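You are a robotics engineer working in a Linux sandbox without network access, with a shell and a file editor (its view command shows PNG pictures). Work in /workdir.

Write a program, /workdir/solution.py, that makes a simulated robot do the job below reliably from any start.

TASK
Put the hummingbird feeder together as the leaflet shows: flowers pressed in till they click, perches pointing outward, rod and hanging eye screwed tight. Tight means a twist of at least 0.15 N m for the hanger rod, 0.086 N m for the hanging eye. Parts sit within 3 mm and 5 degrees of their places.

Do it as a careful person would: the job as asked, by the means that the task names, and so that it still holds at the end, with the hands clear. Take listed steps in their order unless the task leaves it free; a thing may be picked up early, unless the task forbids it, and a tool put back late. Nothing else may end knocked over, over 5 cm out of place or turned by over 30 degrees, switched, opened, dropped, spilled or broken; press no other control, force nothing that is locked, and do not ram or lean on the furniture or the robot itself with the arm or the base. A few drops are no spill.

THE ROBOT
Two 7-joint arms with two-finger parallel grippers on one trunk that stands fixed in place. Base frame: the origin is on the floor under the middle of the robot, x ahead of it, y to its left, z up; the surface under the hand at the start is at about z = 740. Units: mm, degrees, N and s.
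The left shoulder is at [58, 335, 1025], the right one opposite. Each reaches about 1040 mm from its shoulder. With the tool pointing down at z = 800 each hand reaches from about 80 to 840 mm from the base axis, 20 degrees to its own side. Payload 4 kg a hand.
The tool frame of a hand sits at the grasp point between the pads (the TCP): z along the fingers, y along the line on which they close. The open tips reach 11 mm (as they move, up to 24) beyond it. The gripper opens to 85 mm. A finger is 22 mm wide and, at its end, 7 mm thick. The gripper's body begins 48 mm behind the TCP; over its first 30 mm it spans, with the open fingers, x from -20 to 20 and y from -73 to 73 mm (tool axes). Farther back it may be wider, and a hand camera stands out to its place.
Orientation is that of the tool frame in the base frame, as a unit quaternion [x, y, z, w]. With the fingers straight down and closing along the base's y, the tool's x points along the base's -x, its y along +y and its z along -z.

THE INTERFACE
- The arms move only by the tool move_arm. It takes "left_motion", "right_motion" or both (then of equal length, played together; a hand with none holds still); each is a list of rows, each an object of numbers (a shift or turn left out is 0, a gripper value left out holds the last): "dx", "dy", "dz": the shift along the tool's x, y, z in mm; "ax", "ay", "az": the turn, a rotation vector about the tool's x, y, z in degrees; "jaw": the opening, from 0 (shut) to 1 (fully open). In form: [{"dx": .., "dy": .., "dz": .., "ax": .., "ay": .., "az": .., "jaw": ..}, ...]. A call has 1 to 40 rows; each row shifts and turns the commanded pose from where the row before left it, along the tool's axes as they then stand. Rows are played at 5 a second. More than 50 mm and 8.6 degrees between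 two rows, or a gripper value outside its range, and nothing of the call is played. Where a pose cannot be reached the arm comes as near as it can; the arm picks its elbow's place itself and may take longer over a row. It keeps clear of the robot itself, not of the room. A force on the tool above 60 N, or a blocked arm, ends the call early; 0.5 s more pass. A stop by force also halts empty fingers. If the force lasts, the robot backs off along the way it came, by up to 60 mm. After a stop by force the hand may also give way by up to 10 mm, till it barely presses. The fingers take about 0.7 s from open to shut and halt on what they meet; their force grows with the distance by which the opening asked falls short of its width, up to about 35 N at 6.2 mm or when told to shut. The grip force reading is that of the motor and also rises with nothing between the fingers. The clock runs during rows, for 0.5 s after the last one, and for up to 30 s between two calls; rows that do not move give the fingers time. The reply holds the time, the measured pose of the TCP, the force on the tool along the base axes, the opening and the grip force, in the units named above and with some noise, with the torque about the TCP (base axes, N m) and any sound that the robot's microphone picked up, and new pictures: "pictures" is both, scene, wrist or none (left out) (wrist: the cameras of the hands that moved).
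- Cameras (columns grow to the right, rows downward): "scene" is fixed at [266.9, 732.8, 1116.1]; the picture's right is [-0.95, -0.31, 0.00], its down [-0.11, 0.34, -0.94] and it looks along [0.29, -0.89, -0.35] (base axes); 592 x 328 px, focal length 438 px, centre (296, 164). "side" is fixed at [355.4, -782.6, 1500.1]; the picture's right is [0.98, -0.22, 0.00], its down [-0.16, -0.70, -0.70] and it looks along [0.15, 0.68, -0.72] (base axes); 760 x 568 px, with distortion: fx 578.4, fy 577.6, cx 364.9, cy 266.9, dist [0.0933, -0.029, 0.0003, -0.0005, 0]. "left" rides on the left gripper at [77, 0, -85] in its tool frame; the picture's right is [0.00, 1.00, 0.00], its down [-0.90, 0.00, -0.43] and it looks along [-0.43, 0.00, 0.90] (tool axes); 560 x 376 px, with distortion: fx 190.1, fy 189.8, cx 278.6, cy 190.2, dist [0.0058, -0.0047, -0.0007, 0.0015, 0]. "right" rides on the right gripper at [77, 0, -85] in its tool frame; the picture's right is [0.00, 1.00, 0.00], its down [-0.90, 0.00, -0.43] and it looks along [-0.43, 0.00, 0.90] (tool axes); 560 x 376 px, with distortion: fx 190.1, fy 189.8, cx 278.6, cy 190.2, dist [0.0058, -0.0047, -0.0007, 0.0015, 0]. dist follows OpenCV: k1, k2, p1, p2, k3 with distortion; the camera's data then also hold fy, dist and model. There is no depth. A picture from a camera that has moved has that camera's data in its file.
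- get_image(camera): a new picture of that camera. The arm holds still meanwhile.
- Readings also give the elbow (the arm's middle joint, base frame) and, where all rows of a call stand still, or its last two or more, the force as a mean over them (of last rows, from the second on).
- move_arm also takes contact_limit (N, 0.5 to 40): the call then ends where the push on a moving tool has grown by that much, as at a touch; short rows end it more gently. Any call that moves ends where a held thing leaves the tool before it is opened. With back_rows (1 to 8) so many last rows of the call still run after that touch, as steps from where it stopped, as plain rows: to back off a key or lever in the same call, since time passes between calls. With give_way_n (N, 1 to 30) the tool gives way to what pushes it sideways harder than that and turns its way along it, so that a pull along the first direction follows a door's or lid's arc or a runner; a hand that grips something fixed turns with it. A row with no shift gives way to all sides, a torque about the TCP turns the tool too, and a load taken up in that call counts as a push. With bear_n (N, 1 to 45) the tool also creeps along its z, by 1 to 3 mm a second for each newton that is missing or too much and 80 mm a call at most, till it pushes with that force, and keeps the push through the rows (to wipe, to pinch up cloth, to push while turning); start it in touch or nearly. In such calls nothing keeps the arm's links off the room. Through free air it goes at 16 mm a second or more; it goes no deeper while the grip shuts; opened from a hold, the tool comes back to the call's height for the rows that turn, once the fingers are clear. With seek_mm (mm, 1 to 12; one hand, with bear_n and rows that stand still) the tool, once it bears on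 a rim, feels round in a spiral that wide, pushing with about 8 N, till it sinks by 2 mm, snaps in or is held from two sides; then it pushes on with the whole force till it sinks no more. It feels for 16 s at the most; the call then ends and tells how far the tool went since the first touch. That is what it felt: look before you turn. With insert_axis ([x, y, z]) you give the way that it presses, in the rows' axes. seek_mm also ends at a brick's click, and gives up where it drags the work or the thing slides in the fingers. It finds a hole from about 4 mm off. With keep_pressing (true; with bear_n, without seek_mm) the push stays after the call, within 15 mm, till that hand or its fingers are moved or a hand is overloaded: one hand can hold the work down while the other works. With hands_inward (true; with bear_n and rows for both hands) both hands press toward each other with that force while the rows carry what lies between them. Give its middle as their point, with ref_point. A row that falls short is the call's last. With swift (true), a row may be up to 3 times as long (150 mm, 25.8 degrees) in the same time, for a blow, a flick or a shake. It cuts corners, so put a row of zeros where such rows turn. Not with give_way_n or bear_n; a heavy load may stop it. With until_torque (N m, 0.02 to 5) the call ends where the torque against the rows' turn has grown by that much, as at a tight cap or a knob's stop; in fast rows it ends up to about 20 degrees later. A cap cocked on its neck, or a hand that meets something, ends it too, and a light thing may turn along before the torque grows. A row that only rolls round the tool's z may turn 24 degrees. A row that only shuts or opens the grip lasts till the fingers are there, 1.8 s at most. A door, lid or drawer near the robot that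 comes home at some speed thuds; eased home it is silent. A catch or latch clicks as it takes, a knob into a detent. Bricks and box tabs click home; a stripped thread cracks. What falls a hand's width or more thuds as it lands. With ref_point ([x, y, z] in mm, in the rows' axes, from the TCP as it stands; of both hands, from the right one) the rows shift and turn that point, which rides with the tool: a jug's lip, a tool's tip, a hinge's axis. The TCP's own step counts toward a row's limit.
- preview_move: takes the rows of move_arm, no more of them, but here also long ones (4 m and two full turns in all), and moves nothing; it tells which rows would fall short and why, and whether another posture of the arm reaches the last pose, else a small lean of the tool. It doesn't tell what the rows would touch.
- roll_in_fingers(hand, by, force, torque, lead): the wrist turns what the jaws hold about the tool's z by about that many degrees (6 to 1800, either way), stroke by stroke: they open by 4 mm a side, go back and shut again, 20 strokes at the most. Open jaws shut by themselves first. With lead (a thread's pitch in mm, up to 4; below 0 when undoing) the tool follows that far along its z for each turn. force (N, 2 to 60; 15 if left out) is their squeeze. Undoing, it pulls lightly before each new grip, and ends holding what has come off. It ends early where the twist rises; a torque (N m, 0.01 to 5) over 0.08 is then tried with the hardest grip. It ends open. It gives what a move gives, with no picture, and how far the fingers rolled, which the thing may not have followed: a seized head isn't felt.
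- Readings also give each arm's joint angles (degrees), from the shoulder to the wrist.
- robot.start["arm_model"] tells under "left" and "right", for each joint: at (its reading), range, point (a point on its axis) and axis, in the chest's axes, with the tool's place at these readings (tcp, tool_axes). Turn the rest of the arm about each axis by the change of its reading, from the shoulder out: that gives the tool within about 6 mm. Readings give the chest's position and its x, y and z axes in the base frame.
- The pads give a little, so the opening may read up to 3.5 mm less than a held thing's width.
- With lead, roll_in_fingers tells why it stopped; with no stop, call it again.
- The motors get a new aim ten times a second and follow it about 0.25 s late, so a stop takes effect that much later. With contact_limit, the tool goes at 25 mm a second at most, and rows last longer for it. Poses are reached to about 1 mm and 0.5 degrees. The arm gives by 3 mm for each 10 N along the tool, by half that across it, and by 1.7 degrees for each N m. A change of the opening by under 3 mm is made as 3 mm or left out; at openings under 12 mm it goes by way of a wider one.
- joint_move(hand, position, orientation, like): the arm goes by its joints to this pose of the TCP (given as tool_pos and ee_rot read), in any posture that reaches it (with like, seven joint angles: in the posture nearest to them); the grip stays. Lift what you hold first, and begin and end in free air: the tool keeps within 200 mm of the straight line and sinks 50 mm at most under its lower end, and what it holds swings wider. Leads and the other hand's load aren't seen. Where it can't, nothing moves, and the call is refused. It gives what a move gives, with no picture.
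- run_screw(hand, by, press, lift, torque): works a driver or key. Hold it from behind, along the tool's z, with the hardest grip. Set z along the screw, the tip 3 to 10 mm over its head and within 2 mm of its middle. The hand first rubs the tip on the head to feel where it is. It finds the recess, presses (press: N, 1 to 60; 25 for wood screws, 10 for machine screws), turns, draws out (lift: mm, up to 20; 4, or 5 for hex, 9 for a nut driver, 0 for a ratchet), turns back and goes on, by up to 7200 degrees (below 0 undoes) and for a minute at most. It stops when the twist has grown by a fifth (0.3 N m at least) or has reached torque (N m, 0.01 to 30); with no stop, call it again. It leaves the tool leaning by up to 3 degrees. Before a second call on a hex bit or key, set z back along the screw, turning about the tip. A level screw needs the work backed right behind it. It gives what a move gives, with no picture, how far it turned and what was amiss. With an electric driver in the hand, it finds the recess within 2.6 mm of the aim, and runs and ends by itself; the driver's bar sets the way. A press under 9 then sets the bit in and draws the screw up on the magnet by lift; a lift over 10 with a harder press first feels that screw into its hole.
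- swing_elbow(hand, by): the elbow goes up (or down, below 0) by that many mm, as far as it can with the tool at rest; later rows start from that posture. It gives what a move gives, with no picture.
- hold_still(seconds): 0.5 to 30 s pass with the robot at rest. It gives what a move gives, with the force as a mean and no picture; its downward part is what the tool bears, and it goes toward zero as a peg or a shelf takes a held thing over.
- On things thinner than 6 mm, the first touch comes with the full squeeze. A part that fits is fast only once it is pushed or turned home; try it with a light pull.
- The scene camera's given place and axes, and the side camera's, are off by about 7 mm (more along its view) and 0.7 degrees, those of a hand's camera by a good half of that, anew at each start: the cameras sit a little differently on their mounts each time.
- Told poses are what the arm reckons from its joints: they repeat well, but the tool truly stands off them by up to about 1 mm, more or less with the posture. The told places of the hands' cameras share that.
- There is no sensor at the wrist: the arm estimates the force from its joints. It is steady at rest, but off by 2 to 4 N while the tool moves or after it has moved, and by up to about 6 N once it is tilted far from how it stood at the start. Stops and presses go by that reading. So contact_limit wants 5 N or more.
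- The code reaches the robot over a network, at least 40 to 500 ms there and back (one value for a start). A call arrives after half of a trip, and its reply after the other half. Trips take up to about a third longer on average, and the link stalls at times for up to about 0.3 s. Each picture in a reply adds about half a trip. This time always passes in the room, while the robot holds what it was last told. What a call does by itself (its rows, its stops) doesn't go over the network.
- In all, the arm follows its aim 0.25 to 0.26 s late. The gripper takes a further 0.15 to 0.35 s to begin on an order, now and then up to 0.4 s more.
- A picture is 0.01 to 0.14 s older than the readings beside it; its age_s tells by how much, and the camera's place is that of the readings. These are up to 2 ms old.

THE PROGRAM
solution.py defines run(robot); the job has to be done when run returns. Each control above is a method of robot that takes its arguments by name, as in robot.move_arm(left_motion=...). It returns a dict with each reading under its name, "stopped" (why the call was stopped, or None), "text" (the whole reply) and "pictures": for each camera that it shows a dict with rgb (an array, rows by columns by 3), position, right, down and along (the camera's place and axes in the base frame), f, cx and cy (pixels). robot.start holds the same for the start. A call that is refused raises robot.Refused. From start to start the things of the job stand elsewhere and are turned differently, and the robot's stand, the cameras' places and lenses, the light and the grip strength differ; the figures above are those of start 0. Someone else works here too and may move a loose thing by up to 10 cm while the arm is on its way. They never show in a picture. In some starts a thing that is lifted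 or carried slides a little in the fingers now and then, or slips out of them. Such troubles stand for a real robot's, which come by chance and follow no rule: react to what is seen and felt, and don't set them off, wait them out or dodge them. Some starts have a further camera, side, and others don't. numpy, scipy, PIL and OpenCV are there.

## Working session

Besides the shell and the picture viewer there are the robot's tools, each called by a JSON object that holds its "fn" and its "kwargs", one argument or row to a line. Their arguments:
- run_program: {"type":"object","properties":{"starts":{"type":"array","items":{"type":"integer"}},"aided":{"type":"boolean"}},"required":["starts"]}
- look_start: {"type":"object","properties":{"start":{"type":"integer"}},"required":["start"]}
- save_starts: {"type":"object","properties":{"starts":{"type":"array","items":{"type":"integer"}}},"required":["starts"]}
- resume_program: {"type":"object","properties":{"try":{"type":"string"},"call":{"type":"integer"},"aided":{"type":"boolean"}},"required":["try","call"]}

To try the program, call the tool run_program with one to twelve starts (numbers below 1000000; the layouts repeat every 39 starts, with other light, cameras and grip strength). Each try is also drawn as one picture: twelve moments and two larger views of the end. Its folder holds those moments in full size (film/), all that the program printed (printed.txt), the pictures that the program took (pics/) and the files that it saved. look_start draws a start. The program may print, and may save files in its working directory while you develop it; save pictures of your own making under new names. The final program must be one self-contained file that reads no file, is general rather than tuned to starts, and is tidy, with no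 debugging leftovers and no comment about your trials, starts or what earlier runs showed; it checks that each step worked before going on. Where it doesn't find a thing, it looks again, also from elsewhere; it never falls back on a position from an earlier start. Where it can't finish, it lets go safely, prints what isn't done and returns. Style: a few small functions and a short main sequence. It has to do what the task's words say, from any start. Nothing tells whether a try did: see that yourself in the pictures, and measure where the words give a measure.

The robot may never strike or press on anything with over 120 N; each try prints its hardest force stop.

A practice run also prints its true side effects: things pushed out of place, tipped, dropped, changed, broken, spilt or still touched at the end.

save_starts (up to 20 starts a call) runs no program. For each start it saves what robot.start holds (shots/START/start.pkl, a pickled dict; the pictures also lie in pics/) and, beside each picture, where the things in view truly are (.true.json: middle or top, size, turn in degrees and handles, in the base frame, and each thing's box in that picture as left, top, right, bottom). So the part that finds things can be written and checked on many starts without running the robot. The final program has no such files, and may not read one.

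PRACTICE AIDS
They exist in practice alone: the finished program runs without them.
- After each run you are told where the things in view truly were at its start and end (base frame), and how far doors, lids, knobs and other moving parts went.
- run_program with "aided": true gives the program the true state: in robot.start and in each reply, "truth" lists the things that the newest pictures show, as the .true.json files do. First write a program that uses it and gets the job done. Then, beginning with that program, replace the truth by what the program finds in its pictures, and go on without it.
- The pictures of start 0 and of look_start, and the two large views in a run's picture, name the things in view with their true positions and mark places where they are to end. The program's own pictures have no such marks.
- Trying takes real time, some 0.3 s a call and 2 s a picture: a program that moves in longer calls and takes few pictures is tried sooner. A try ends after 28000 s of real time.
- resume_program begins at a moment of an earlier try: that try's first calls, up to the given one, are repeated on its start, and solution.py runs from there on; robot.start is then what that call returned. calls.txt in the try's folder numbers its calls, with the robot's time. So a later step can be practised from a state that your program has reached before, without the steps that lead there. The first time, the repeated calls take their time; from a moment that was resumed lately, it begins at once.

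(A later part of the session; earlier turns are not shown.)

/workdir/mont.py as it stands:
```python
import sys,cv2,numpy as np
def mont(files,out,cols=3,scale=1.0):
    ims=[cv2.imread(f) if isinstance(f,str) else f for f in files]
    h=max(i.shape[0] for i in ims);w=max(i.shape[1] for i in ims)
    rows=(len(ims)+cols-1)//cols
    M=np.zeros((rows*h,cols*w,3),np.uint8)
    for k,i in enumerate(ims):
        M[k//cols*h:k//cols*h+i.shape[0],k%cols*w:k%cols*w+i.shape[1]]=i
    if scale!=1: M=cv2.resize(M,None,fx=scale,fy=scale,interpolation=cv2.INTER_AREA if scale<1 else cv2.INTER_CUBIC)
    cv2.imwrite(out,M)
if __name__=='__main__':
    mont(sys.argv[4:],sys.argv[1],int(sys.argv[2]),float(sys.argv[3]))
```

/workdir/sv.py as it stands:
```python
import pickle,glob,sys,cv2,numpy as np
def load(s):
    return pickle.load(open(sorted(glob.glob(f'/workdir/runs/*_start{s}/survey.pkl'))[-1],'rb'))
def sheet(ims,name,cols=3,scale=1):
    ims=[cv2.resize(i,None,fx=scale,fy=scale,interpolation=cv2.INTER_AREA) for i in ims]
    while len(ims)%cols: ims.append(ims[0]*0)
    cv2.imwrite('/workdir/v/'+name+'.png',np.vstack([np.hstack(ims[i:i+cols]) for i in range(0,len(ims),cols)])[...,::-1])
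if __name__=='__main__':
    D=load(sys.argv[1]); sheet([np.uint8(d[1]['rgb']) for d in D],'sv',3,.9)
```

```bash
cd /workdir && sed -n 380,730p act.py; cat build.py; cat lv.py; cat pv.py; ls runs
```

```text
        """Find the feeder in views from afar, in case it has been moved."""
        part, seat = self.base()
        rivals = [Thing(part, self.feeder @ seat)]
        for view in views:
            labels = view.patches(part.colour)
            for label in np.flatnonzero(np.bincount(labels.ravel())[1:] > 800) + 1:
                rivals += guesses(view, part, np.argwhere(labels == label)[:, ::-1], rivals[0].frame[2, 3])
        found = best(confirm(views, rival) for rival in rivals)
        log(self.hand, 'find feeder', found, rivals[0])  #DBG
        if found.score > 0.5:
            frame = max(found.frame @ part.spins, key=lambda frame: frame[:3, 0] @ self.feeder[:3, 0])
            self.feeder = pose((*frame[:2, 3], self.feeder[2, 3]), frame[:3, :3])

    def look_around(self, *places):
        """Look over places from above and take in what has changed."""
        hand = self.hand
        roll = np.clip(hand.roll(hand.aim), 75, 285)
        views = [self.look(hand.stance((*place[:2], 940), roll + turn) @ pose((-50, 0, 0)), gap=85)
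                 for place in places for turn in (-50, 50)]
        if self.mounted:
            self.find_feeder(views)
        self.notice(views)

    def search(self):
        """Look over the whole table again, from other places than before."""
        self.searches += 1
        views = sum(self.sweep(*((400, 600, 50), (590, 720, 30))[self.searches % 2]).values(), [])
        if self.mounted:
            self.find_feeder(views)
        self.loose = []
        self.notice(views)

    def stopovers(self, part, rest, goals):
        """Goals on free ground in easy reach at which a part rests this way."""
        places, found = box(range(self.edge + 100, 700, 20), range(-460, 461, 20), [TABLE]), []
        room, terrain = np.minimum(open_ground(self.things(), places) - part.radius, 110), Terrain(self.things())
        for hand in self.hands:
            place = places[np.argmax(room - 0.25 * abs(norm((places - hand.shoulder)[:, :2], axis=1) - 490)
                                     - 0.1 * abs(places[:, 1] - 150 * hand.side))]
            for yaw in part.yaws[::2] if upright(rest) else range(0, 360, 30):
                stop = Thing(part, part.lying(rot('z', yaw) @ rest, place))
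                cost = 6 + min(plan(other, stop, terrain, goals).cost for other in self.hands)
                found += [Goal(stop.frame @ spin, cost) for spin in (part.spins if upright(rest) else [np.eye(4)])]
        return found

    def choose(self, part, goals, count):
        """The best plan for a part: straight to a goal, or else by way of standing or lying on free ground."""
        things = sorted((thing for thing in self.loose if thing.part is part), key=lambda thing: -thing.score)[:count]
        terrains = {thing: Terrain(self.things(thing)) for thing in things}
        for stage, enough in enumerate((15, 45, 45, np.inf) if things else ()):
            if stage:
                goals = goals + self.stopovers(part, [*part.rests[:2], *[things[0].frame[:3, :3]] * 2][stage - 1], goals)
            choice = min((plan(hand, thing, terrains[thing], goals) for hand in self.hands for thing in things),
                         key=lambda choice: choice.cost)
            if choice.cost < enough:
                return choice

    def approach(self, part, goals, count=1):
        """Look at a part from close by until a plan for it stands."""
        looked, searched = None, False
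        for _ in range(6):
            choice = self.choose(part, goals, count)
            log(self.hand, 'plan', choice)  #DBG
            if not choice and searched:
                break
            if not choice:
                self.search()
                searched = True
            elif (looked is not None and choice.hand is self.hand and choice.thing.score > 0.55
                  and norm(choice.thing.middle - looked) < 25):
                return choice
            else:
                self.use(choice.hand)
                tool = self.viewpoint(choice.thing, (choice.start @ inverse(choice.hold.frame))[:3, :3])
                aside = 70 * np.sign((self.hand.aim[:3, 3] - tool[:3, 3]) @ tool[:3, 1] or 1)
                first = self.look(tool @ pose((0, aside, -25)), gap=choice.hold.width + PLAY)
                self.notice([self.look(tool), first])
                looked = choice.thing.middle
        raise Trouble(f'found no way to take the {part.name}')

    def in_hand(self, view):
        """The pose of the load in the tool frame, as a view shows it."""
        hand = self.hand
        seen, support = refine([view], hand.load.plan.thing.part, hand.tool @ hand.load.frame, (4, 2, 0, 0, 5, 0),
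                               hand.tool[:3, :3], spans=(4, 2.5, 1.5, 1.5))
        log(hand, 'in hand', untwist(inverse(hand.tool) @ seen @ inverse(hand.load.frame)), support)  #DBG
        return inverse(hand.tool) @ seen

    def pick(self, choice):
        hand, part, width = self.hand, choice.thing.part, choice.hold.width
        tool = choice.start @ inverse(choice.hold.frame)
        depth = apply(choice.start, part.points)[:, 2].max() - apply(tool, hand_shape(width)[0])[:, 2].min()
        self.travel(raised(tool, depth + 5), gap=width + PLAY)
        if hand.lower(tool) > 2.5:
            raise Trouble(f'the fingers met something beside the {part.name}')
        frame = inverse(hand.tool) @ choice.start
        frame = shifted(frame, (0, -apply(frame, UP * choice.hold.height)[1], 0))
        hand.jaws(0, look=True)
        if not (2 if part is EYE else max(width - 4.5, 2)) < hand.gap < width + 2.5:
            raise Trouble(f'the fingers missed the {part.name}')
        self.loose.remove(choice.thing)
        hand.load = Load(choice, frame, None)
        hand.load = hand.load._replace(seen=self.in_hand(hand.view()))

    def release(self):
        self.hand.jaws(min(85, self.hand.gap + PLAY))
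        self.hand.load = None

    def put_down(self, frame):
        """Set the load down on the table."""
        hand, part = self.hand, self.hand.load.plan.thing.part
        tool = frame @ inverse(hand.load.frame)
        self.travel(raised(tool, 10))
        hand.lower(raised(tool, -1.5))
        self.release()
        self.loose.append(Thing(part, frame))

    def let_go(self):
        """Put back what the hand holds, and open it."""
        if self.hand.load:
            self.put_down(self.hand.load.plan.start)
        else:
            self.release()

    def persist(self, action, *arguments):
        """Do an action; after trouble, see how things stand and try it again."""
        for attempt in range(7):
            try:
                if attempt:
                    place = self.hand.aim[:3, 3]
                    self.let_go()
                    self.look_around(place)
                return action(self, *arguments)
            except (Trouble, self.hand.robot.Refused) as trouble:
                print(f'Trouble: {trouble}.')
                log(self.hand, 'TROUBLE', trouble)  #DBG
        raise Trouble('it went wrong too often')


# ---------------------------------------------------------------- the steps

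def fetch(bench, part, goals, count=1):
    """Get a part into the hand in a way in which it can be brought to one of the goals; tells which."""
    for _ in range(5):
        choice = bench.approach(part, goals, count)
        bench.pick(choice)
        if any(choice.goal is goal for goal in goals):
            return choice.goal
        bench.put_down(choice.goal.frame)
    raise Trouble(f'the {part.name} would not stand up')


def site_bowl(bench):
    """Have the bowl stand where both hands reach it and the feeder has room."""
    if not any(thing.part is BOWL for thing in bench.loose):
        bench.search()
        raise Trouble('the bowl was not found')
    bowl = best(thing for thing in bench.loose if thing.part is BOWL)
    places = np.r_[[bowl.frame[:3, 3]], box(range(max(340, bench.edge + 100), 620, 10), range(-200, 201, 10), [TABLE])]
    room = np.min([open_ground([thing], places) + {COVER: 50, LEAFLET: -15}.get(thing.part, 0)
                   for thing in bench.things(bowl)], axis=0)
    spans = np.array([norm((places - hand.shoulder)[:, :2], axis=1) for hand in bench.hands])
    merit = np.minimum(room, 140) - np.maximum(spans.max(0) - 610, 0) - 0.02 * norm(places - places[0], axis=1)
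    log(bench.hand, 'site', places[0], merit[0], places[merit.argmax()], merit.max())  #DBG
    if merit[0] < merit.max() - 15:
        bench.put_down(fetch(bench, BOWL, [Goal(pose(places[merit.argmax()]) @ spin) for spin in SPINS]).frame)
        bowl = bench.loose[-1]
    bench.loose.remove(bowl)
    bench.feeder, bench.mounted = bowl.frame @ inverse(UNDER_COVER), [(BOWL, UNDER_COVER)]


def insert(bench, step, goal):
    """Bring the load over its seat and lower it until it rests there."""
    hand, load, seat = bench.hand, bench.hand.load, inverse(bench.feeder) @ goal.frame

    def tool(height):
        return raised(bench.feeder @ seat @ inverse(load.frame), height)

    lookout = tool(step.entry + 18)
    if step.part is COVER:  # it hides the bowl from above
        lookout = lookout @ pose((-30, 170 * np.sign((hand.aim - lookout)[:3, 3] @ lookout[:3, 1] or 1), 0))
    view = bench.look(lookout)
    slide = untwist(bench.in_hand(view) @ inverse(load.seen))
    log(hand, 'slide', slide)  #DBG
    bench.refit(view)
    if step.part is COVER:
        bench.travel(tool(step.entry + 18))
    hand.go(tool(step.entry + 3))
    if step.part is PERCH:  # the feeder would tip before a miss is felt
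        hand.lower(tool(step.entry - 5))
        hand.play([{}], look=True)
        bench.refit(hand.view())
    short = hand.lower(tool(0.5 if step.part is PERCH else -2))
    if short > step.proud + 4.5 and step.part is not PERCH:
        hand.bear(10, [{}] * 3, seek_mm=4)
        short = hand.lower(pose((*hand.aim[:2, 3], tool(-2)[2, 3]), hand.aim[:3, :3]))
    log(hand, 'inserted', step.part.name, short)  #DBG
    if short > step.proud + 4.5:
        raise Trouble(f'the {step.part.name} did not go in')


def leave(bench, seat):
    bench.release()


def leave_cover(bench, seat):
    """The cover's turn sets that of the feeder."""
    hand = bench.hand
    if hand.load:
        bench.feeder = pose(bench.feeder[:3, 3], rot('z', heading((hand.tool @ hand.load.frame)[:3, 0])))
    bench.release()


def press_flower(bench, seat):
    """Push the flower home with the shut finger tips."""
    hand = bench.hand
    bench.release()
    top = hand.stance(apply(bench.feeder @ seat, UP * (19.8 + tip_reach(0))), hand.roll(hand.aim))
    bench.travel(raised(top, 6))
    hand.jaws(0)
    for force in (25, 38):
        height = hand.bear(force, [{}] * 7) - top[2, 3]
        log(hand, 'pressed', height, hand.heard)  #DBG
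        if -3 < height < (2 if 'snap' in hand.heard else 0.7):
            return
    raise Trouble('a flower did not click')


def check_perch(bench, seat):
    bench.release()
    view = bench.look(bench.viewpoint(Thing(PERCH, bench.feeder @ seat), bench.hand.aim[:3, :3]))
    bench.refit(view)
    perch = confirm([view], Thing(PERCH, bench.feeder @ seat))
    log(bench.hand, 'perch', untwist(inverse(bench.feeder @ seat) @ perch.frame), perch.score)  #DBG
    if perch.score < 0.35 or not bench.sits(perch, seat):
        raise Trouble('a perch does not sit on its peg')


def stroke(hand, degrees, force):
    """Screw in by so much while pressing; tells the tool's height at the end."""
    return hand.bear(force, [{'az': 24}] * (degrees // 24) + [{}] * 2)


def turn_back(bench, seat, height, degrees, opening):
    """Open the fingers and turn them back about the feeder's axis; gives a view from there."""
    hand = bench.hand
    hand.jaws(opening)
    hand.load = None
    roll = hand.roll(hand.aim) + hand.side * degrees
    hand.go(raised(hand.aim, 4), hand.stance(apply(bench.feeder @ seat, UP * height), roll), look=True)
    view = hand.view()
    spin = bench.spin(view)
    bench.feeder = bench.feeder @ pose(axes=rot('z', spin))
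    bench.refit(view)
    return spin


def screw_rod(bench, seat):
    """Turn the rod by its collar with the palm on its top until it sinks no more, then hard."""
    hand, palm = bench.hand, 128.5 - 48
    if hand.load:
        stroke(hand, 288, 8)
    heights, above = [np.inf], 30
    for _ in range(16):
        turn_back(bench, seat, palm + above, 288, 32)
        seated = pose(apply(bench.feeder @ seat, UP * palm), hand.aim[:3, :3])
        above = hand.lower(raised(seated, -3)) + 1
        hand.jaws(0)
        if not 14 < hand.gap < 20 or above < 2:
            raise Trouble('the rod does not stand on the stud')
        home = len(heights) > 2 and heights[-1] < 1.8 and heights[-2] - heights[-1] < 0.35
        heights.append(stroke(hand, *((96, 30) if home else (288, 8))) - seated[2, 3])
        log(hand, 'rod', above, heights[-1])  #DBG
        if home:
            return hand.jaws(32)
    raise Trouble('the rod does not screw down')


def screw_eye(bench, seat):
    """Turn the eye until the whole feeder, pressed on the table, turns along."""
    hand, ring = bench.hand, 18 + tip_reach(4.2)
    for k in range(16):
        stroke(hand, (216, 144)[k % 2], 9)
        spin = turn_back(bench, seat, ring + 3, 180, 38)
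        log(hand, 'eye', spin)  #DBG
        if abs(spin) > 10 and k > 3:
            return
        hand.go(pose(apply(bench.feeder @ seat, UP * (ring + 1)), hand.aim[:3, :3]))
        hand.jaws(0)
        if hand.gap < 2:
            raise Trouble('the eye does not sit on the rod')
    raise Trouble('the eye does not screw down')


def mount(bench, step):
    """Put one part on its seat, unless it is there already, and finish it off."""
    part, taken = step.part, [seat for other, seat in bench.mounted if other is step.part]
    seats = [seat for seat in step.seats if not any(seat is other for other in taken)]
    there = [(thing, seat) for thing in bench.loose for seat in seats if thing.part is part and bench.sits(thing, seat)]
    if there:
        thing, seat = there[0]
        bench.loose.remove(thing)
    else:
        spins = part.spins if part is PERCH else SPINS
        goal = fetch(bench, part, [Goal(bench.feeder @ seat @ spin, 0, seat, step.lean, step.roll)
                                   for seat in seats for spin in spins], len(seats))
        seat, bench.hand.heard = goal.seat, ''
        insert(bench, step, goal)
    bench.mounted.append((part, seat))
    try:
        step.finish(bench, seat)
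    except Trouble:
        bench.mounted.pop()
        bench.loose.append(Thing(part, raised(bench.feeder @ seat, step.proud / 2)))
        bench.hand.load = None
        raise


def around(place, count=1):
    return [pose(axes=rot('z', 90 * k)) @ pose(place) for k in range(count)]


STEPS = (
    Step(COVER, around((0, 0, 0)), 47, 0, leave_cover, 21),
    Step(FLOWER, around((47, 0, 13), 4), 9, 3, press_flower),
    Step(PERCH, around((86.5, 0, 11), 4), 15, 0, check_perch),
    Step(WASHER, around((0, 0, 29)), 18, 0, leave),
    Step(ROD, around((0, 0, 37)), 10, 6, screw_rod, 1, 144),
    Step(MOAT, around((0, 0, 127)), 39, 0, leave),
    Step(EYE, around((0, 0, 157)), 9, 3, screw_eye, 1, 108),
)


def run(robot):
    bench, todo = Bench(robot), [step for step in STEPS for _ in step.seats]
    try:
        bench.survey()
        bench.persist(site_bowl)
        while todo:
            bench.persist(mount, todo[0])
            todo.pop(0)
        print('The feeder is put together.')
    except (Trouble, robot.Refused) as trouble:
        print(f'Not done ({trouble}):', ', '.join(step.part.name for step in todo))
        with suppress(Trouble, robot.Refused):
            bench.let_go()
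    with suppress(Trouble, robot.Refused):
        bench.park()
import sys,re
final=len(sys.argv)>1
see=open('see.py').read(); act=open('act.py').read()
act=act.replace('from see import *  #DBG\n','').replace('from dbg import log  #DBG\n','' if final else open('dbg.py').read())
s=see.rstrip()+'\n\n\n'+act.lstrip()
if final: s=''.join(l for l in s.splitlines(True) if '#DBG' not in l)
open('solution.py','w').write(s); compile(s,'solution.py','exec'); print(len(s.splitlines()),'lines')
"""lv.py run t0 t1 [all]: compact log between times;  lv.py run: the troubles"""
import sys,re
L=open(f'runs/{sys.argv[1]}/log.txt').read().splitlines()
def t(l): return float(l[1:l.index('|')]) if l.startswith('[') and '|' in l[:10] else -1
def c(l):
    l=re.sub(r'\|\d+\]',']',l); l=re.sub(r' +',' ',l).replace("'swift': False",'').replace("'swift': True",'sw').replace("'pictures': 'wrist'",'pic').replace("'contact_limit'",'cl').replace('[ ','[')
    l=re.sub(r'stopped in row \d+ \(\w+ hand\): the force on the tool changed.*?lies?|stopped in row \d+ \(\w+ hand\): the force on the tool changed by as much as was asked; the commanded pose now l?','TOUCH',l)
    l=re.sub(r' Tz=\S+ q7=\S+','',l); l=re.sub(r'(play \d+ \{.*?\}) \[.*?\]',r'\1',l); l=re.sub(r'\.0\b','',l); l=l.replace('{, ','{').replace(', }','}').replace('{}','')
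    return l[:int(sys.argv[5]) if len(sys.argv)>5 else 230]
if len(sys.argv)==2: print(*[c(l) for l in L if 'TROUBLE' in l],sep='\n')
else:
    for l in L:
        if float(sys.argv[2])<=t(l)<=float(sys.argv[3]) and (len(sys.argv)>4 and re.search(sys.argv[4],l) or len(sys.argv)==4 and ' play ' not in l and ' notice ' not in l): print(c(l))
"""pv.py run t t t ...: montage of the hand pictures taken at those times"""
import sys,glob,re,cv2,json,numpy as np
from mont import mont
def pics(run):
    T=[(float(l[1:l.index('|')]),l.split()[1]) for l in open(f'runs/{run}/log.txt') if ' play ' in l[:25] and "'pictures'" in l]
    F=[f for f in sorted(glob.glob(f'runs/{run}/pics/*.png'),key=lambda f:int(re.search(r'/(\d+)_\w+.png',f)[1])) if '/000_' not in f]
    assert len(T)==len(F),(len(T),len(F))
    return [(t,f) for (t,h),f in zip(T,F)]
if __name__=='__main__':
    P=pics(sys.argv[1]); fs=[min(P,key=lambda p:abs(p[0]-float(t)))[1] for t in sys.argv[2:]]; print(fs)
    mont(fs,'v/m.png',2 if len(fs)<5 else 3,1.25 if len(fs)<5 else 1)
002_start1
004_start2
005_start2
006_start16
007_start16
008_start16
009_start16
010_start16
011_start16
012_start16
013_start16
013_start18
013_start19
013_start24
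013_start29
013_start38
014_start0
014_start1
014_start2
014_start3
015_start2
016_start0
017_start10
017_start2
017_start4
017_start5
017_start6
017_start7
017_start8
017_start9
```

```bash
cd /workdir && cat dbg.py; python lv.py 017_start7 400 900 'rod|eye|refit|inserted|perch' 200; ls runs/017_start7; cat runs/017_start7/printed.txt | head -30
```

```text
import numpy as _np, time as _time
_np.set_printoptions(precision=2,suppress=True,linewidth=200)
_T0=_time.time()
def _f(x):
    n=type(x).__name__
    if n=='Thing': return f"{x.part.name}{x.frame[:3,3].round(1)} y{_np.degrees(_np.arctan2(x.frame[1,0],x.frame[0,0])):.0f} t{_np.degrees(_np.arccos(min(1,x.frame[2,2]))):.0f} s{x.score:.2f}"
    if n=='Plan':
        t=x.start@_np.linalg.inv(x.hold.frame); g=x.goal.frame
        return f"cost {x.cost:.1f} {x.hand.name} {_f(x.thing)} w{x.hold.width} hc{x.hold.cost:.1f} lean {_np.degrees(_np.arccos(min(1,-t[2,2]))):.0f} roll {x.hand.roll(t):.0f} -> {g[:3,3].round()} t{_np.degrees(_np.arccos(min(1,g[2,2]))):.0f} {'seat' if x.goal.seat is not None else 'ground'}"
    if isinstance(x,(list,tuple)): return '['+'; '.join(map(_f,x))+']'
    if isinstance(x,float): return f'{x:.2f}'
    return str(x)
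def log(h,tag,*a):
    r=h.reply; s=f"[{r['clock']}|{_time.time()-_T0:.0f}] {h.name[0]} {tag} "+' '.join(map(_f,a))
    if tag=='play':
        s+=f" p={h.tool[:3,3]} roll={h.roll(h.tool):.0f} gap={h.gap} F={r[h.name+'_force']} Tz={r[h.name+'_torque'][2]} q7={r[h.name+'_joint angles'][6]} {r.get('heard') or ''} {(r['stopped'] or '')[:110]}"
        if 'seek_mm' in s or 'short' in r['text']: s+=' TEXT '+' '.join(l for l in r['text'].split('\n') if not l.startswith(('left_','right_','chest','clock')))[:400]
        if r.get('truth') and h.load: s+=' TRUTH '+str([(t['centre'],t['yaw'],t['tilt']) for t in r['truth'] if h.load.plan.thing.part.name in t['name'] and _np.linalg.norm(_np.array(t['centre'])-h.tool[:3,3])<90])
    open('log.txt','a').write(s+'\n')
[413.9] l refit [-0.43 -3.01 0. 0. 0. 0.15] 0.77
[427.1] l rod 9.40 4.90
[434.3] l refit [1.54 1.22 0. 0. 0. 1.8 ] 0.75
[446.9] l rod 8.70 3.60
[454] l refit [0.01 -0.12 0. 0. 0. -2.12] 0.76
[466.7] l rod 7.80 3.00
[473.8] l refit [1.51 0.31 0. 0. 0. 2.62] 0.75
[486.6] l rod 7.10 2.20
[493.7] l refit [0.7 -0.63 0. 0. 0. 0.92] 0.74
[506.2] l rod 6.20 1.30
[513.2] l refit [0.42 -0.55 0. 0. 0. 1.12] 0.75
[526.2] l rod 5.30 0.70
[533.7] l refit [-0.06 -0.22 0. 0. 0. 2.41] 0.74
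[546.1] l rod 4.60 0.10
[553.5] l refit [0.92 -1.19 0. 0. 0. 1.46] 0.76
[565.9] l rod 4.10 -0.10
[573.1] l refit [2.12 -0.16 0. 0. 0. 0.62] 0.81
[580.5] l rod 3.90 0.00
[587.3] l notice [washer[514.8 -794.1 752.9] y55 t90 s0.53; eye[619.8 -103.4 751.7] y176 t90 s0.84; moat[532.1 419.7 740. ] y-11 t0 s1.01] [leaflet[862.2 -11. 740. ] y-5 t0 s1.00; rack[545.3 -231.2 74
[597.8] l refit [2.27 -0.35 0. 0. 0. -3.52] 0.78
[602.1] l inserted moat 2.20
[603.4] l plan cost 16.8 left eye[619.8 -103.4 751.7] y176 t90 s0.84 w28 hc1.3 lean 35 roll 288 -> [560. 140. 740.] t0 ground
[609.1] l notice [washer[514.8 -794.1 752.9] y55 t90 s0.53; eye[620. -102.5 751.7] y176 t90 s0.85] [leaflet[862.2 -11. 740. ] y-5 t0 s1.00; rack[545.3 -231.2 740. ] y90 t0 s0.92]
[609.1] l plan cost 14.7 left eye[620. -102.5 751.7] y176 t90 s0.85 w28 hc1.3 lean 35 roll 288 -> [560. 140. 740.] t0 ground
[623.6] l plan cost 0.5 left eye[560. 140. 740.] y120 t0 s1.00 w4.2 hc0 lean 0 roll 321 -> [352. 159. 926.] t0 seat
[628.3] l notice [washer[514.8 -794.1 752.9] y55 t90 s0.53; eye[560. 140.7 740. ] y122 t0 s0.73] [leaflet[862.2 -11. 740. ] y-5 t0 s1.00; rack[545.3 -231.2 740. ] y90 t0 s0.92]
[628.3] l plan cost 0.6 left eye[560. 140.7 740. ] y122 t0 s0.73 w4.2 hc0 lean 0 roll 323 -> [352. 159. 926.] t0 seat
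[638.6] l refit [-0. 0.26 0. 0. 0. -0.04] 0.66
[641.5] l inserted eye 4.90
[655.2] l refit [0.46 -0.7 0. 0. 0. 1.96] 0.64
[655.2] l eye -2
[669.6] l refit [0.18 0.48 0. 0. 0. -1.78] 0.64
[669.6] l eye 2
[685.8] l refit [1.06 -0.11 0. 0. 0. 2.58] 0.61
[685.8] l eye -3
[700.4] l refit [0.2 0.63 0. 0. 0. -1.76] 0.66
[700.4] l eye 2
[716.8] l refit [1.15 -0.27 0. 0. 0. 1.82] 0.61
[716.8] l eye -2
[731.4] l refit [-0.11 0.54 0. 0. 0. -2.34] 0.63
[731.4] l eye 2
[748.2] l refit [2.86 -1.07 0. 0. 0. 0.32] 0.59
[748.2] l eye 4
[762.6] l refit [2.32 -1.87 0. 0. 0. 2.36] 0.62
[762.6] l eye 36
calls.txt
film
film.png
log.txt
pics
printed.txt
solution.py
The feeder is put together.
```

View /workdir/v/m.png

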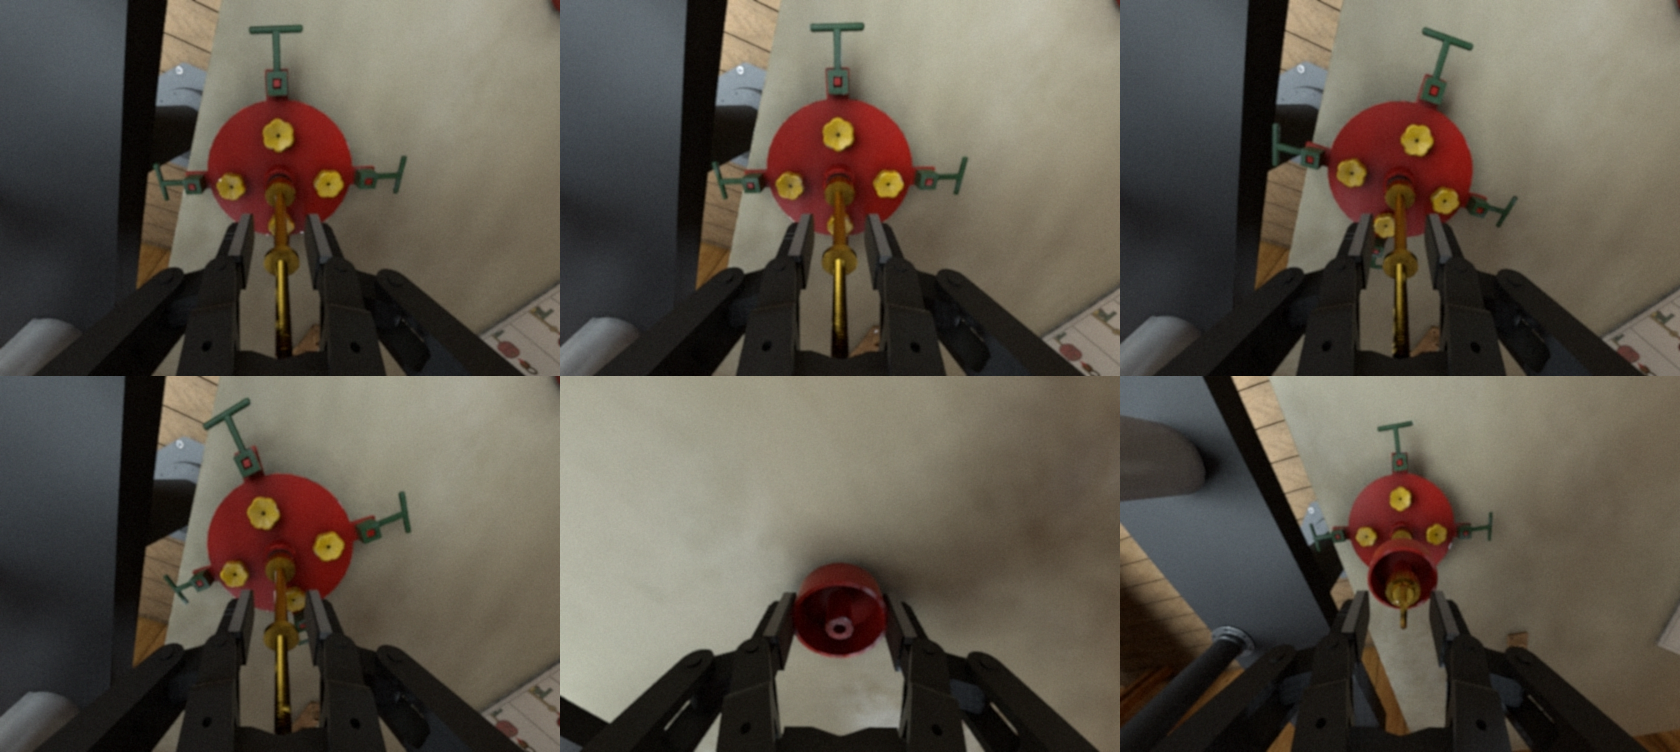

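```bash
cd /workdir && ls runs/017_start7/pics | tail -8; ls runs/017_start7/pics | wc -l; cat runs/017_start7/pics/$(ls runs/017_start7/pics | grep json | tail -1); echo; grep -n "mount" runs/017_start7/log.txt; python lv.py 017_start7 395 470 '.' 260; tail -5 runs/017_start7/calls.txt
```

```text
313_left.json
313_left.png
320_left.json
320_left.png
326_left.json
326_left.png
333_left.json
333_left.png
198
{"position": [375.3, 239.0, 1055.3], "right": [0.9709, -0.2396, -0.0007], "down": [-0.2156, -0.8748, 0.4337], "along": [-0.1045, -0.4209, -0.9011], "f": 190.1, "cx": 278.6, "cy": 190.2, "fy": 189.8, "dist": [0.0058, -0.0047, -0.0007, 0.0015, 0], "model": "radial", "age_s": 0.02}
15:[18.7|96] l mount [-0.76  1.7   9.32  0.5   0.12 -0.45]
16:[34.8|112] r mount [ 3.95 -3.32  5.65 -0.27  0.14 -0.44]
[395.6] l play 2  p=[340.7 156.9 929.9] roll=322 gap=5.4 F=[0.7, -1.2, -2.9] TRUTH [([341, 158, 879], 122, 1)]
[396.9] l play 3 {cl: 6} p=[341.4 157. 928. ] roll=322 gap=5.4 F=[0.6, 0.1, -0.7] TOUCHi TRUTH [([342, 158, 877], 122, 0)]
[396.9] l inserted rod 6.70
[405.4] l play 14 {'bear_n': 8} p=[343.3 155.7 926.5] roll=35 gap=5.4 F=[2.4, -0.2, 5] TRUTH [([343, 155, 876], -159, 0)]
[406.5] l play 2  p=[342. 156.4 927. ] roll=35 gap=5.4 F=[1.3, -0.7, 1.9] TRUTH [([342, 156, 876], -159, 1)]
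[408.3] l play 1  p=[341.9 156.5 927. ] roll=35 gap=32 F=[-0.6, 0.2, -0.7] TRUTH [([343, 155, 876], -159, 0)]
[413.9] l play 22 {sw, pic} p=[341.2 160.6 914.6] roll=322 gap=32 F=[-0.4, -1, -0.4] 
[413.9] l refit [-0.43 -3.01 0. 0. 0. 0.15] 0.77
[416.1] l play 3 {cl: 6} p=[344. 157.4 891.9] roll=322 gap=32 F=[-0.5, 0.5, 0.2] TOUCHi
[417.5] l play 1  p=[343.6 157.2 892.1] roll=322 gap=17.3 F=[-1.1, -0.6, -0.1] 
[426] l play 14 {'bear_n': 8} p=[343.4 156.9 891.4] roll=35 gap=17.3 F=[-3, 0.9, 7.3] 
[427.1] l play 2  p=[343.5 156.9 891.5] roll=35 gap=17.3 F=[-1.2, 0.3, 2.9] 
[427.1] l rod 9.40 4.90
[428.5] l play 1  p=[343.5 156.8 891.4] roll=35 gap=32 F=[-1.3, 0.4, 3.1] 
[434.3] l play 23 {sw, pic} p=[343.4 157.1 894.5] roll=323 gap=32 F=[0.9, -0.7, 0.3] 
[434.3] l refit [1.54 1.22 0. 0. 0. 1.8 ] 0.75
[435.7] l play 3 {cl: 6} p=[344. 157.8 891.2] roll=322 gap=32 F=[0.5, 0.1, 1.2] TOUCHi
[437.2] l play 1  p=[344. 157.8 891.2] roll=322 gap=17.3 F=[0.5, 0.3, 0.3] 
[445.8] l play 14 {'bear_n': 8} p=[343.7 157.1 890.1] roll=35 gap=17.3 F=[-0.9, 1, 9.7] 
[446.9] l play 2  p=[343.6 157.1 890.1] roll=35 gap=17.3 F=[-0.3, 0.3, 2.7] 
[446.9] l rod 8.70 3.60
[448.2] l play 1  p=[343.8 157. 890.1] roll=35 gap=32 F=[-0.2, 0.3, 2.8] 
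[454] l play 22 {sw, pic} p=[345.2 159. 894.3] roll=323 gap=32 F=[-0.7, -0.6, -0.5] 
[454] l refit [0.01 -0.12 0. 0. 0. -2.12] 0.76
[455.5] l play 3 {cl: 6} p=[345.8 158.4 890.3] roll=323 gap=32 F=[-1.2, -0.3, -1.1] TOUCHi
[457] l play 1  p=[345.4 158.3 890.6] roll=323 gap=16.7 F=[-2.2, -0.3, -0.1] 
[465.6] l play 14 {'bear_n': 8} p=[345.6 157.9 889.5] roll=34 gap=16.7 F=[-2.8, 0.2, 6.4] 
[466.7] l play 2  p=[345.3 158.1 889.5] roll=35 gap=16.7 F=[-0.1, -1.4, 1] 
[466.7] l rod 7.80 3.00
[468] l play 1  p=[345.2 158.6 889.5] roll=35 gap=32 F=[-0.7, -0.8, 1.7] 
283 756.1 s move_arm
284 757.2 s move_arm
285 758.5 s move_arm
286 762.6 s move_arm
287 765.8 s move_arm
```

```bash
cd /workdir && cat t8.py | head -40; cat mont.py; python lv.py 017_start4 380 620 'rod|refit|inserted|TROUBLE' 160
```

```text
from see import *
from sv import *
import time,sys
np.set_printoptions(precision=2,suppress=True,linewidth=150)
NM={'nectar bowl':'bowl','feeder cover':'cover','feeder flower':'flower','green perch':'perch','sealing washer':'washer','hanger rod':'rod','ant moat':'moat','hanging eye':'eye'}
ims=[]
def mid(t): return apply(t.frame,(16,0,8)) if t.part is PERCH else t.middle
for s in map(int,sys.argv[1:]):
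    D=load(s); t=time.time()
    V=[View(d[1],np.eye(4),d[2]) for d in D]
    K=[Thing(LEAFLET,find_leaflet(V),1)]
    for h in('left','right'): M=calibrate([v for v,d in zip(V,D) if d[0]==h],K)
    K=[Thing(LEAFLET,find_leaflet(V),1)]; t1=time.time()
    K+=[best(gather(V,(RACK,),K))]; T=gather(V,LOOSE,K)+K[1:]
    tr={(NM.get(t['name']),tuple(t['centre'])):t for d in D for t in d[3]}
    print(s,'time',round(t1-t,1),round(time.time()-t1,1),'leaf',apply(K[0].frame,(96,0,133)),[k[1] for k in tr if not k[0]])
    used=set()
    for th in T:
        c=[(norm(mid(th)-k[1]),k) for k in tr if k[0]==th.part.name]
        d,k=min(c) if c else(99,None); used.add(k if d<15 else None)
        if d>3 or th.score<.7: print('   ',th.part.name,mid(th),round(th.score,2),'tilt',round(angle(th.frame[:3,2],UP)),round(heading(th.frame[:,0])),k and (mid(th)-k[1],tr[k]['tilt']))
    print('  missing',[(k,tr[k]['tilt']) for k in tr if k not in used and k[0]])
    for th in T:
      if th.part is RACK:
        v=min((v for v in V if v.shows(RACK,th.frame)>.9),key=lambda v:v.range(th.frame))
        im=np.uint8(np.clip(v.rgb*170,0,255)); im=cv2.resize(im,None,fx=3,fy=3,interpolation=cv2.INTER_CUBIC)
        for p in np.r_[outline(v,RACK.pieces,th.frame)[1],v.project(apply(th.frame,np.concatenate([p[12:] for p in RACK.pieces[1:]])))]: cv2.circle(im,(int(p[0]*3+1.5),int(p[1]*3+1.5)),1,(0,255,255),-1)
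        im=np.pad(im,((300,300),(300,300),(0,0)));p=np.int32(v.project(th.frame[:3,3])*3); ims.append(im[p[1]:p[1]+600,p[0]:p[0]+600])
sheet(ims,'m',3,.8)
import sys,cv2,numpy as np
def mont(files,out,cols=3,scale=1.0):
    ims=[cv2.imread(f) if isinstance(f,str) else f for f in files]
    h=max(i.shape[0] for i in ims);w=max(i.shape[1] for i in ims)
    rows=(len(ims)+cols-1)//cols
    M=np.zeros((rows*h,cols*w,3),np.uint8)
    for k,i in enumerate(ims):
        M[k//cols*h:k//cols*h+i.shape[0],k%cols*w:k%cols*w+i.shape[1]]=i
    if scale!=1: M=cv2.resize(M,None,fx=scale,fy=scale,interpolation=cv2.INTER_AREA if scale<1 else cv2.INTER_CUBIC)
    cv2.imwrite(out,M)
if __name__=='__main__':
    mont(sys.argv[4:],sys.argv[1],int(sys.argv[2]),float(sys.argv[3]))
[389.1] l notice [eye[240.4 -623.6 755. ] y-14 t108 s0.49; eye[233.7 -734.2 751.7] y82 t90 s0.55; eye[755.8 -144.9 751.7] y135 t90 s0.83; washer[854.7 -408. 752
[389.1] l plan cost 2.6 left rod[718.1 253.5 740. ] y-128 t0 s1.00 w5.4 hc0 lean 0 roll 199 -> [458. -70. 806.] t0 seat
[393.7] l notice [eye[240.4 -623.6 755. ] y-14 t108 s0.49; eye[233.7 -734.2 751.7] y82 t90 s0.55; eye[755.8 -144.9 751.7] y135 t90 s0.83; washer[854.7 -408. 752
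[393.7] l plan cost 1 left rod[718.9 252. 740. ] y-126 t0 s0.93 w5.4 hc0 lean 0 roll 201 -> [458. -70. 806.] t0 seat
[405.3] l refit [1.05 0.93 0. 0. 0. 0.12] 0.84
[426.9] l inserted rod 8.50
[443.7] l refit [10.23 -0.4 0. 0. 0. 3.69] 0.68
[456.8] l rod 9.90 5.30
[464.3] l refit [-6.27 0.07 0. 0. 0. 1.87] 0.83
[476.2] l rod 9.20 6.30
[483.7] l refit [7.14 14.88 0. 0. 0. 5.07] 0.73
[486.9] l TROUBLE the rod does not stand on the stud
[529.5] r TROUBLE found no way to take the rod
[574.8] r TROUBLE found no way to take the rod
```

```bash
cd /workdir && cat dev.py; cat sv.py; for r in 4 10 8 9; do echo == $r; python lv.py 017_start$r 300 520 'inserted|plan' 170 | grep -n 'washer\|rod' ; done
```

```text
import json,cv2,numpy as np,glob
from scipy.spatial.transform import Rotation as Rot
def loadpic(f):
    d=json.load(open(f[:-4]+'.json')); d['rgb']=cv2.imread(f)[:,:,::-1].copy(); return d
import pickle,glob,sys,cv2,numpy as np
def load(s):
    return pickle.load(open(sorted(glob.glob(f'/workdir/runs/*_start{s}/survey.pkl'))[-1],'rb'))
def sheet(ims,name,cols=3,scale=1):
    ims=[cv2.resize(i,None,fx=scale,fy=scale,interpolation=cv2.INTER_AREA) for i in ims]
    while len(ims)%cols: ims.append(ims[0]*0)
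    cv2.imwrite('/workdir/v/'+name+'.png',np.vstack([np.hstack(ims[i:i+cols]) for i in range(0,len(ims),cols)])[...,::-1])
if __name__=='__main__':
    D=load(sys.argv[1]); sheet([np.uint8(d[1]['rgb']) for d in D],'sv',3,.9)
== 4
2:[315.5] r plan cost 4.6 right washer[477.3 200.9 740. ] y1 t0 s0.84 w25.8 hc0 lean 0 roll 71 -> [459. -70. 798.] t0 seat
3:[319.5] r plan cost 3.5 right washer[478.3 200.6 740. ] y3 t0 s0.97 w25.8 hc0 lean 0 roll 69 -> [459. -70. 798.] t0 seat
4:[331] r inserted washer 1.60
5:[332.2] r plan cost 2.6 left rod[718.5 253.5 740. ] y8 t0 s0.88 w5.4 hc0 lean 0 roll 155 -> [459. -69. 806.] t0 seat
6:[339.3] l plan cost 1.1 left rod[718.1 253.5 740. ] y12 t0 s0.93 w5.4 hc0 lean 0 roll 149 -> [459. -69. 806.] t0 seat
7:[374.1] l inserted rod 11.70
8:[389.1] l plan cost 2.6 left rod[718.1 253.5 740. ] y-128 t0 s1.00 w5.4 hc0 lean 0 roll 199 -> [458. -70. 806.] t0 seat
9:[393.7] l plan cost 1 left rod[718.9 252. 740. ] y-126 t0 s0.93 w5.4 hc0 lean 0 roll 201 -> [458. -70. 806.] t0 seat
10:[426.9] l inserted rod 8.50
== 10
6:[425.9] r plan cost 11.1 left washer[561.6 79.4 740. ] y3 t0 s0.85 w25.8 hc1 lean 10 roll 55 -> [432. 1. 798.] t0 seat
7:[433.6] l plan cost 8.6 left washer[561.9 79.2 740. ] y-1 t0 s0.95 w25.8 hc1 lean 10 roll 52 -> [432. 1. 798.] t0 seat
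8:[445.2] l inserted washer 3.50
9:[446.4] l plan cost 13.8 left rod[825. 317.7 740. ] y6 t0 s0.92 w7.4 hc0 lean 30 roll 57 -> [530. 220. 740.] t0 ground
10:[451.2] l plan cost 12.3 left rod[826. 317. 740.] y5 t0 s0.89 w7.4 hc0 lean 30 roll 56 -> [530. 220. 740.] t0 ground
11:[465.8] l plan cost 0.4 left rod[530. 220. 740.] y-50 t0 s1.00 w5.4 hc0 lean 0 roll 74 -> [433. 1. 806.] t0 seat
12:[469.8] l plan cost 1 left rod[530.1 220.8 740. ] y-47 t0 s0.87 w5.4 hc0 lean 0 roll 66 -> [433. 1. 806.] t0 seat
13:[501.8] l inserted rod 6.50
== 8
3:[323.1] l plan cost 3.8 left washer[664.2 65.6 740. ] y-2 t0 s0.80 w25.8 hc0 lean 0 roll 72 -> [526. -53. 798.] t0 seat
4:[326.3] l plan cost 3.4 left washer[664.9 67.1 740. ] y3 t0 s0.95 w25.8 hc0 lean 0 roll 67 -> [526. -53. 798.] t0 seat
5:[337.2] l inserted washer 2.00
6:[338.8] l plan cost 3.2 left rod[722.2 355.5 740. ] y0 t0 s0.87 w5.4 hc0 lean 0 roll 69 -> [525. -53. 806.] t0 seat
7:[343.5] l plan cost 1.6 left rod[722.1 356.6 740. ] y2 t0 s0.89 w5.4 hc0 lean 0 roll 70 -> [525. -53. 806.] t0 seat
8:[379.5] l inserted rod 7.70
== 9
1:[302.5] l plan cost 4 left washer[454.6 302.2 740. ] y-7 t0 s0.97 w25.8 hc0 lean 0 roll 88 -> [404. 82. 798.] t0 seat
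2:[320.2] l inserted washer 2.00
3:[321.4] l plan cost 2.7 left rod[670.2 378. 740. ] y-1 t0 s0.90 w5.4 hc0 lean 0 roll 85 -> [406. 80. 806.] t0 seat
4:[325.7] l plan cost 1.3 left rod[670.7 378.5 740. ] y-3 t0 s0.89 w5.4 hc0 lean 0 roll 83 -> [406. 80. 806.] t0 seat
5:[361.4] l inserted rod 8.30
```

```bash
cd /workdir && python lv.py 017_start4 339 446 '.' 330 | grep -v notice; python lv.py 017_start10 478 640 'refit|rod |TROUBLE|inserted|seek' 330
```

```text
[339.3] l play 4 {sw, pic} p=[685.5 274. 930.8] roll=153 gap=17.2 F=[0.9, -0.1, 0.5] 
[339.3] l plan cost 1.1 left rod[718.1 253.5 740. ] y12 t0 s0.93 w5.4 hc0 lean 0 roll 149 -> [459. -69. 806.] t0 seat
[341.7] l play 5 {sw} p=[718.9 253.7 897.8] roll=149 gap=17.2 F=[1.1, 0, 1] 
[344.3] l play 3 {cl: 6} p=[718.3 253.7 857.4] roll=149 gap=16.8 F=[-0.4, 0.4, 0.2] 
[345.5] l play 1 {pic} p=[718.3 253.8 857.4] roll=149 gap=5.7 F=[-0.3, 0.5, 0.2] 
[345.5] l in hand [-0.58 0.16 0. 0. -0.63 -0. ] 0.96
[352.3] l play 30 {pic} p=[458.7 -68.7 951.1] roll=325 gap=5.7 F=[1, 0.6, -0.5] TRUTH [([459, -67, 899], 28, 0)]
[352.3] l in hand [1.39 -1.33 -0. -0. -0.05 -0. ] 1.00
[352.3] l slide [1.97 -1.49 -0.01 0. 0.58 0. ]
[352.3] l refit [-0.15 1.68 0. 0. 0. -0.08] 0.83
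[353.6] l play 3  p=[457.2 -67.6 936. ] roll=325 gap=5.7 F=[0.7, 0, 0.4] TRUTH [([457, -66, 883], 28, 0)]
[354.9] l play 3 {cl: 6} p=[457.6 -67.9 933.5] roll=325 gap=5.7 F=[0.4, 0, 1.6] TOUCHi TRUTH [([458, -66, 881], 29, 0)]
[372] l play 3 {'bear_n': 10, 'seek_mm': 4} p=[457.6 -67.3 932.9] roll=325 gap=5.2 F=[0.9, 0.5, 7.8] TEXT left joints allow a turn about the tool's z of: [350, -70] the left tool went since the first touch: [-0.1, 0.6, -0.7] TRUTH [([458, -65, 881], 25, 1)]
[373] l play 2  p=[457.7 -65.9 933.1] roll=325 gap=5.2 F=[1.4, 0, 3.6] TRUTH [([458, -65, 881], 25, 0)]
[374.1] l play 3 {cl: 6} p=[457.3 -65.9 933.1] roll=325 gap=5.2 F=[0.8, 0.5, 0.8] TOUCHi TRUTH [([457, -65, 881], 25, 0)]
[374.1] l inserted rod 11.70
[374.1] l TROUBLE the rod did not go in
[381] l play 31  p=[718. 252.7 866.6] roll=149 gap=5.2 F=[0.7, 0.7, -0.7] TRUTH [([719, 253, 814], -113, 1)]
[382.4] l play 3 {cl: 6} p=[718.5 252.9 856.9] roll=149 gap=5.2 F=[0.3, 0.6, 4.2] TRUTH [([719, 253, 805], -113, 0)]
[383.6] l play 1  p=[718.4 252.7 855.6] roll=149 gap=16.8 F=[0.6, 0.7, 0.5] TRUTH [([720, 252, 804], -113, 0)]
[386.3] l play 10 {sw, pic} p=[486.5 -25.2 940.4] roll=94 gap=84.8 F=[0.5, 0.8, -0.4] 
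[389.1] l play 9 {sw, pic} p=[412.2 -43.6 940. ] roll=201 gap=84.8 F=[2.8, 1.5, -1] 
[389.1] l find feeder cover[458.2 -70. 769. ] y59 t0 s0.69 cover[457.9 -68.4 769. ] y60 t0 s1.00
[389.1] l plan cost 2.6 left rod[718.1 253.5 740. ] y-128 t0 s1.00 w5.4 hc0 lean 0 roll 199 -> [458. -70. 806.] t0 seat
[392.2] l play 8 {sw, pic} p=[694.3 177.4 955.9] roll=205 gap=17.2 F=[1.5, -0.5, -0.2] 
[393.7] l play 4 {sw, pic} p=[679.6 246.1 931.5] roll=200 gap=17.2 F=[1.3, -0.3, 0.9] 
[393.7] l plan cost 1 left rod[718.9 252. 740. ] y-126 t0 s0.93 w5.4 hc0 lean 0 roll 201 -> [458. -70. 806.] t0 seat
[395.9] l play 5 {sw} p=[719. 251.7 898.3] roll=202 gap=17.2 F=[-0.1, 0.3, -0.4] 
[398.5] l play 3 {cl: 6} p=[718.9 252.3 857.6] roll=202 gap=17.2 F=[1.6, -0.9, 1.5] 
[399.9] l play 1 {pic} p=[718.9 252.4 857.5] roll=201 gap=5.7 F=[1.7, -1.1, 1.5] 
[399.9] l in hand [-0.45 -0.6 0.01 0. -0.99 0. ] 0.93
[405.3] l play 23 {pic} p=[457.8 -69.7 952.1] roll=325 gap=5.7 F=[2.7, 1, -1.9] TRUTH [([458, -69, 899], -28, 0)]
[405.3] l in hand [1.64 -1.49 0. 0. -0.08 0. ] 0.94
[405.3] l slide [2.09 -0.89 -0.02 0. 0.92 0. ]
[405.3] l refit [1.05 0.93 0. 0. 0. 0.12] 0.84
[406.6] l play 3  p=[457.7 -68.4 936.7] roll=325 gap=5.7 F=[1.7, 0.6, -0.8] TRUTH [([458, -67, 884], -28, 0)]
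[407.7] l play 3 {cl: 6} p=[458.1 -68. 933.7] roll=325 gap=5.7 F=[2.4, 1.5, 0.8] TOUCHi TRUTH [([458, -67, 881], -28, 0)]
[424.9] l play 3 {'bear_n': 10, 'seek_mm': 4} p=[463.8 -69. 930. ] roll=324 gap=5.7 F=[-4.1, -0.7, 6.8] TEXT left joints allow a turn about the tool's z of: [350, -70] the left tool went since the first touch: [5.7, -0.9, -3.7] TRUTH [([463, -68, 878], -31, 1)]
[425.8] l play 2  p=[464.5 -68.2 930.2] roll=324 gap=5.7 F=[-2.1, -1.6, 2.4] TRUTH [([464, -68, 878], -31, 2)]
[426.9] l play 3 {cl: 6} p=[464.8 -68.6 930.1] roll=324 gap=5.7 F=[-1.5, -1.4, 1.1] TOUCHi TRUTH [([464, -68, 878], -31, 2)]
[426.9] l inserted rod 8.50
[435.3] l play 14 {'bear_n': 8} p=[469.2 -65. 928.7] roll=36 gap=5.7 F=[1.7, 2.5, 8] TRUTH [([468, -64, 876], 42, 1)]
[436.3] l play 2  p=[468.5 -66.4 928.8] roll=36 gap=5.7 F=[3, 2.6, 3.8] TRUTH [([468, -65, 876], 42, 1)]
[437.9] l play 1  p=[468.7 -65.9 928.6] roll=36 gap=31.9 F=[1.4, 0.4, -0.4] TRUTH [([469, -63, 876], 42, 0)]
[443.7] l play 22 {sw, pic} p=[455.5 -70.9 914.5] roll=324 gap=31.9 F=[2.8, 0.8, 0.5] 
[443.7] l refit [10.23 -0.4 0. 0. 0. 3.69] 0.68
[445.7] l play 3 {cl: 6} p=[462.2 -64.3 892.4] roll=323 gap=31.9 F=[-0.1, 0.8, 1.5] TOUCHi
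[485.2] l refit [0.3 2.06 0. 0. 0. 0.07] 0.82
[499.6] l play 3 {'bear_n': 10, 'seek_mm': 4} p=[430.3 -0.1 928.3] roll=323 gap=5.7 F=[-0.6, 0.8, 1.9] stopped in row 3 (left hand): it sank and bears again, or is held from two sides; the commanded pose is now th TEXT left joints allow a turn about the tool's z of: [360, -80] the left tool went since the first touch: [-2.6, -2.
[501.8] l inserted rod 6.50
[518.6] l refit [-0.32 -5.31 0. 0. 0. -0.36] 0.78
[531.3] l rod 9.50 6.50
[538.9] l refit [-3.33 7.99 0. 0. 0. -1.41] 0.80
[551] l rod 8.80 6.40
[558.6] l refit [8.51 -4.35 0. 0. 0. -1.02] 0.48
[558.6] l TROUBLE the feeder is not where it stood
[601.8] r TROUBLE found no way to take the rod
```

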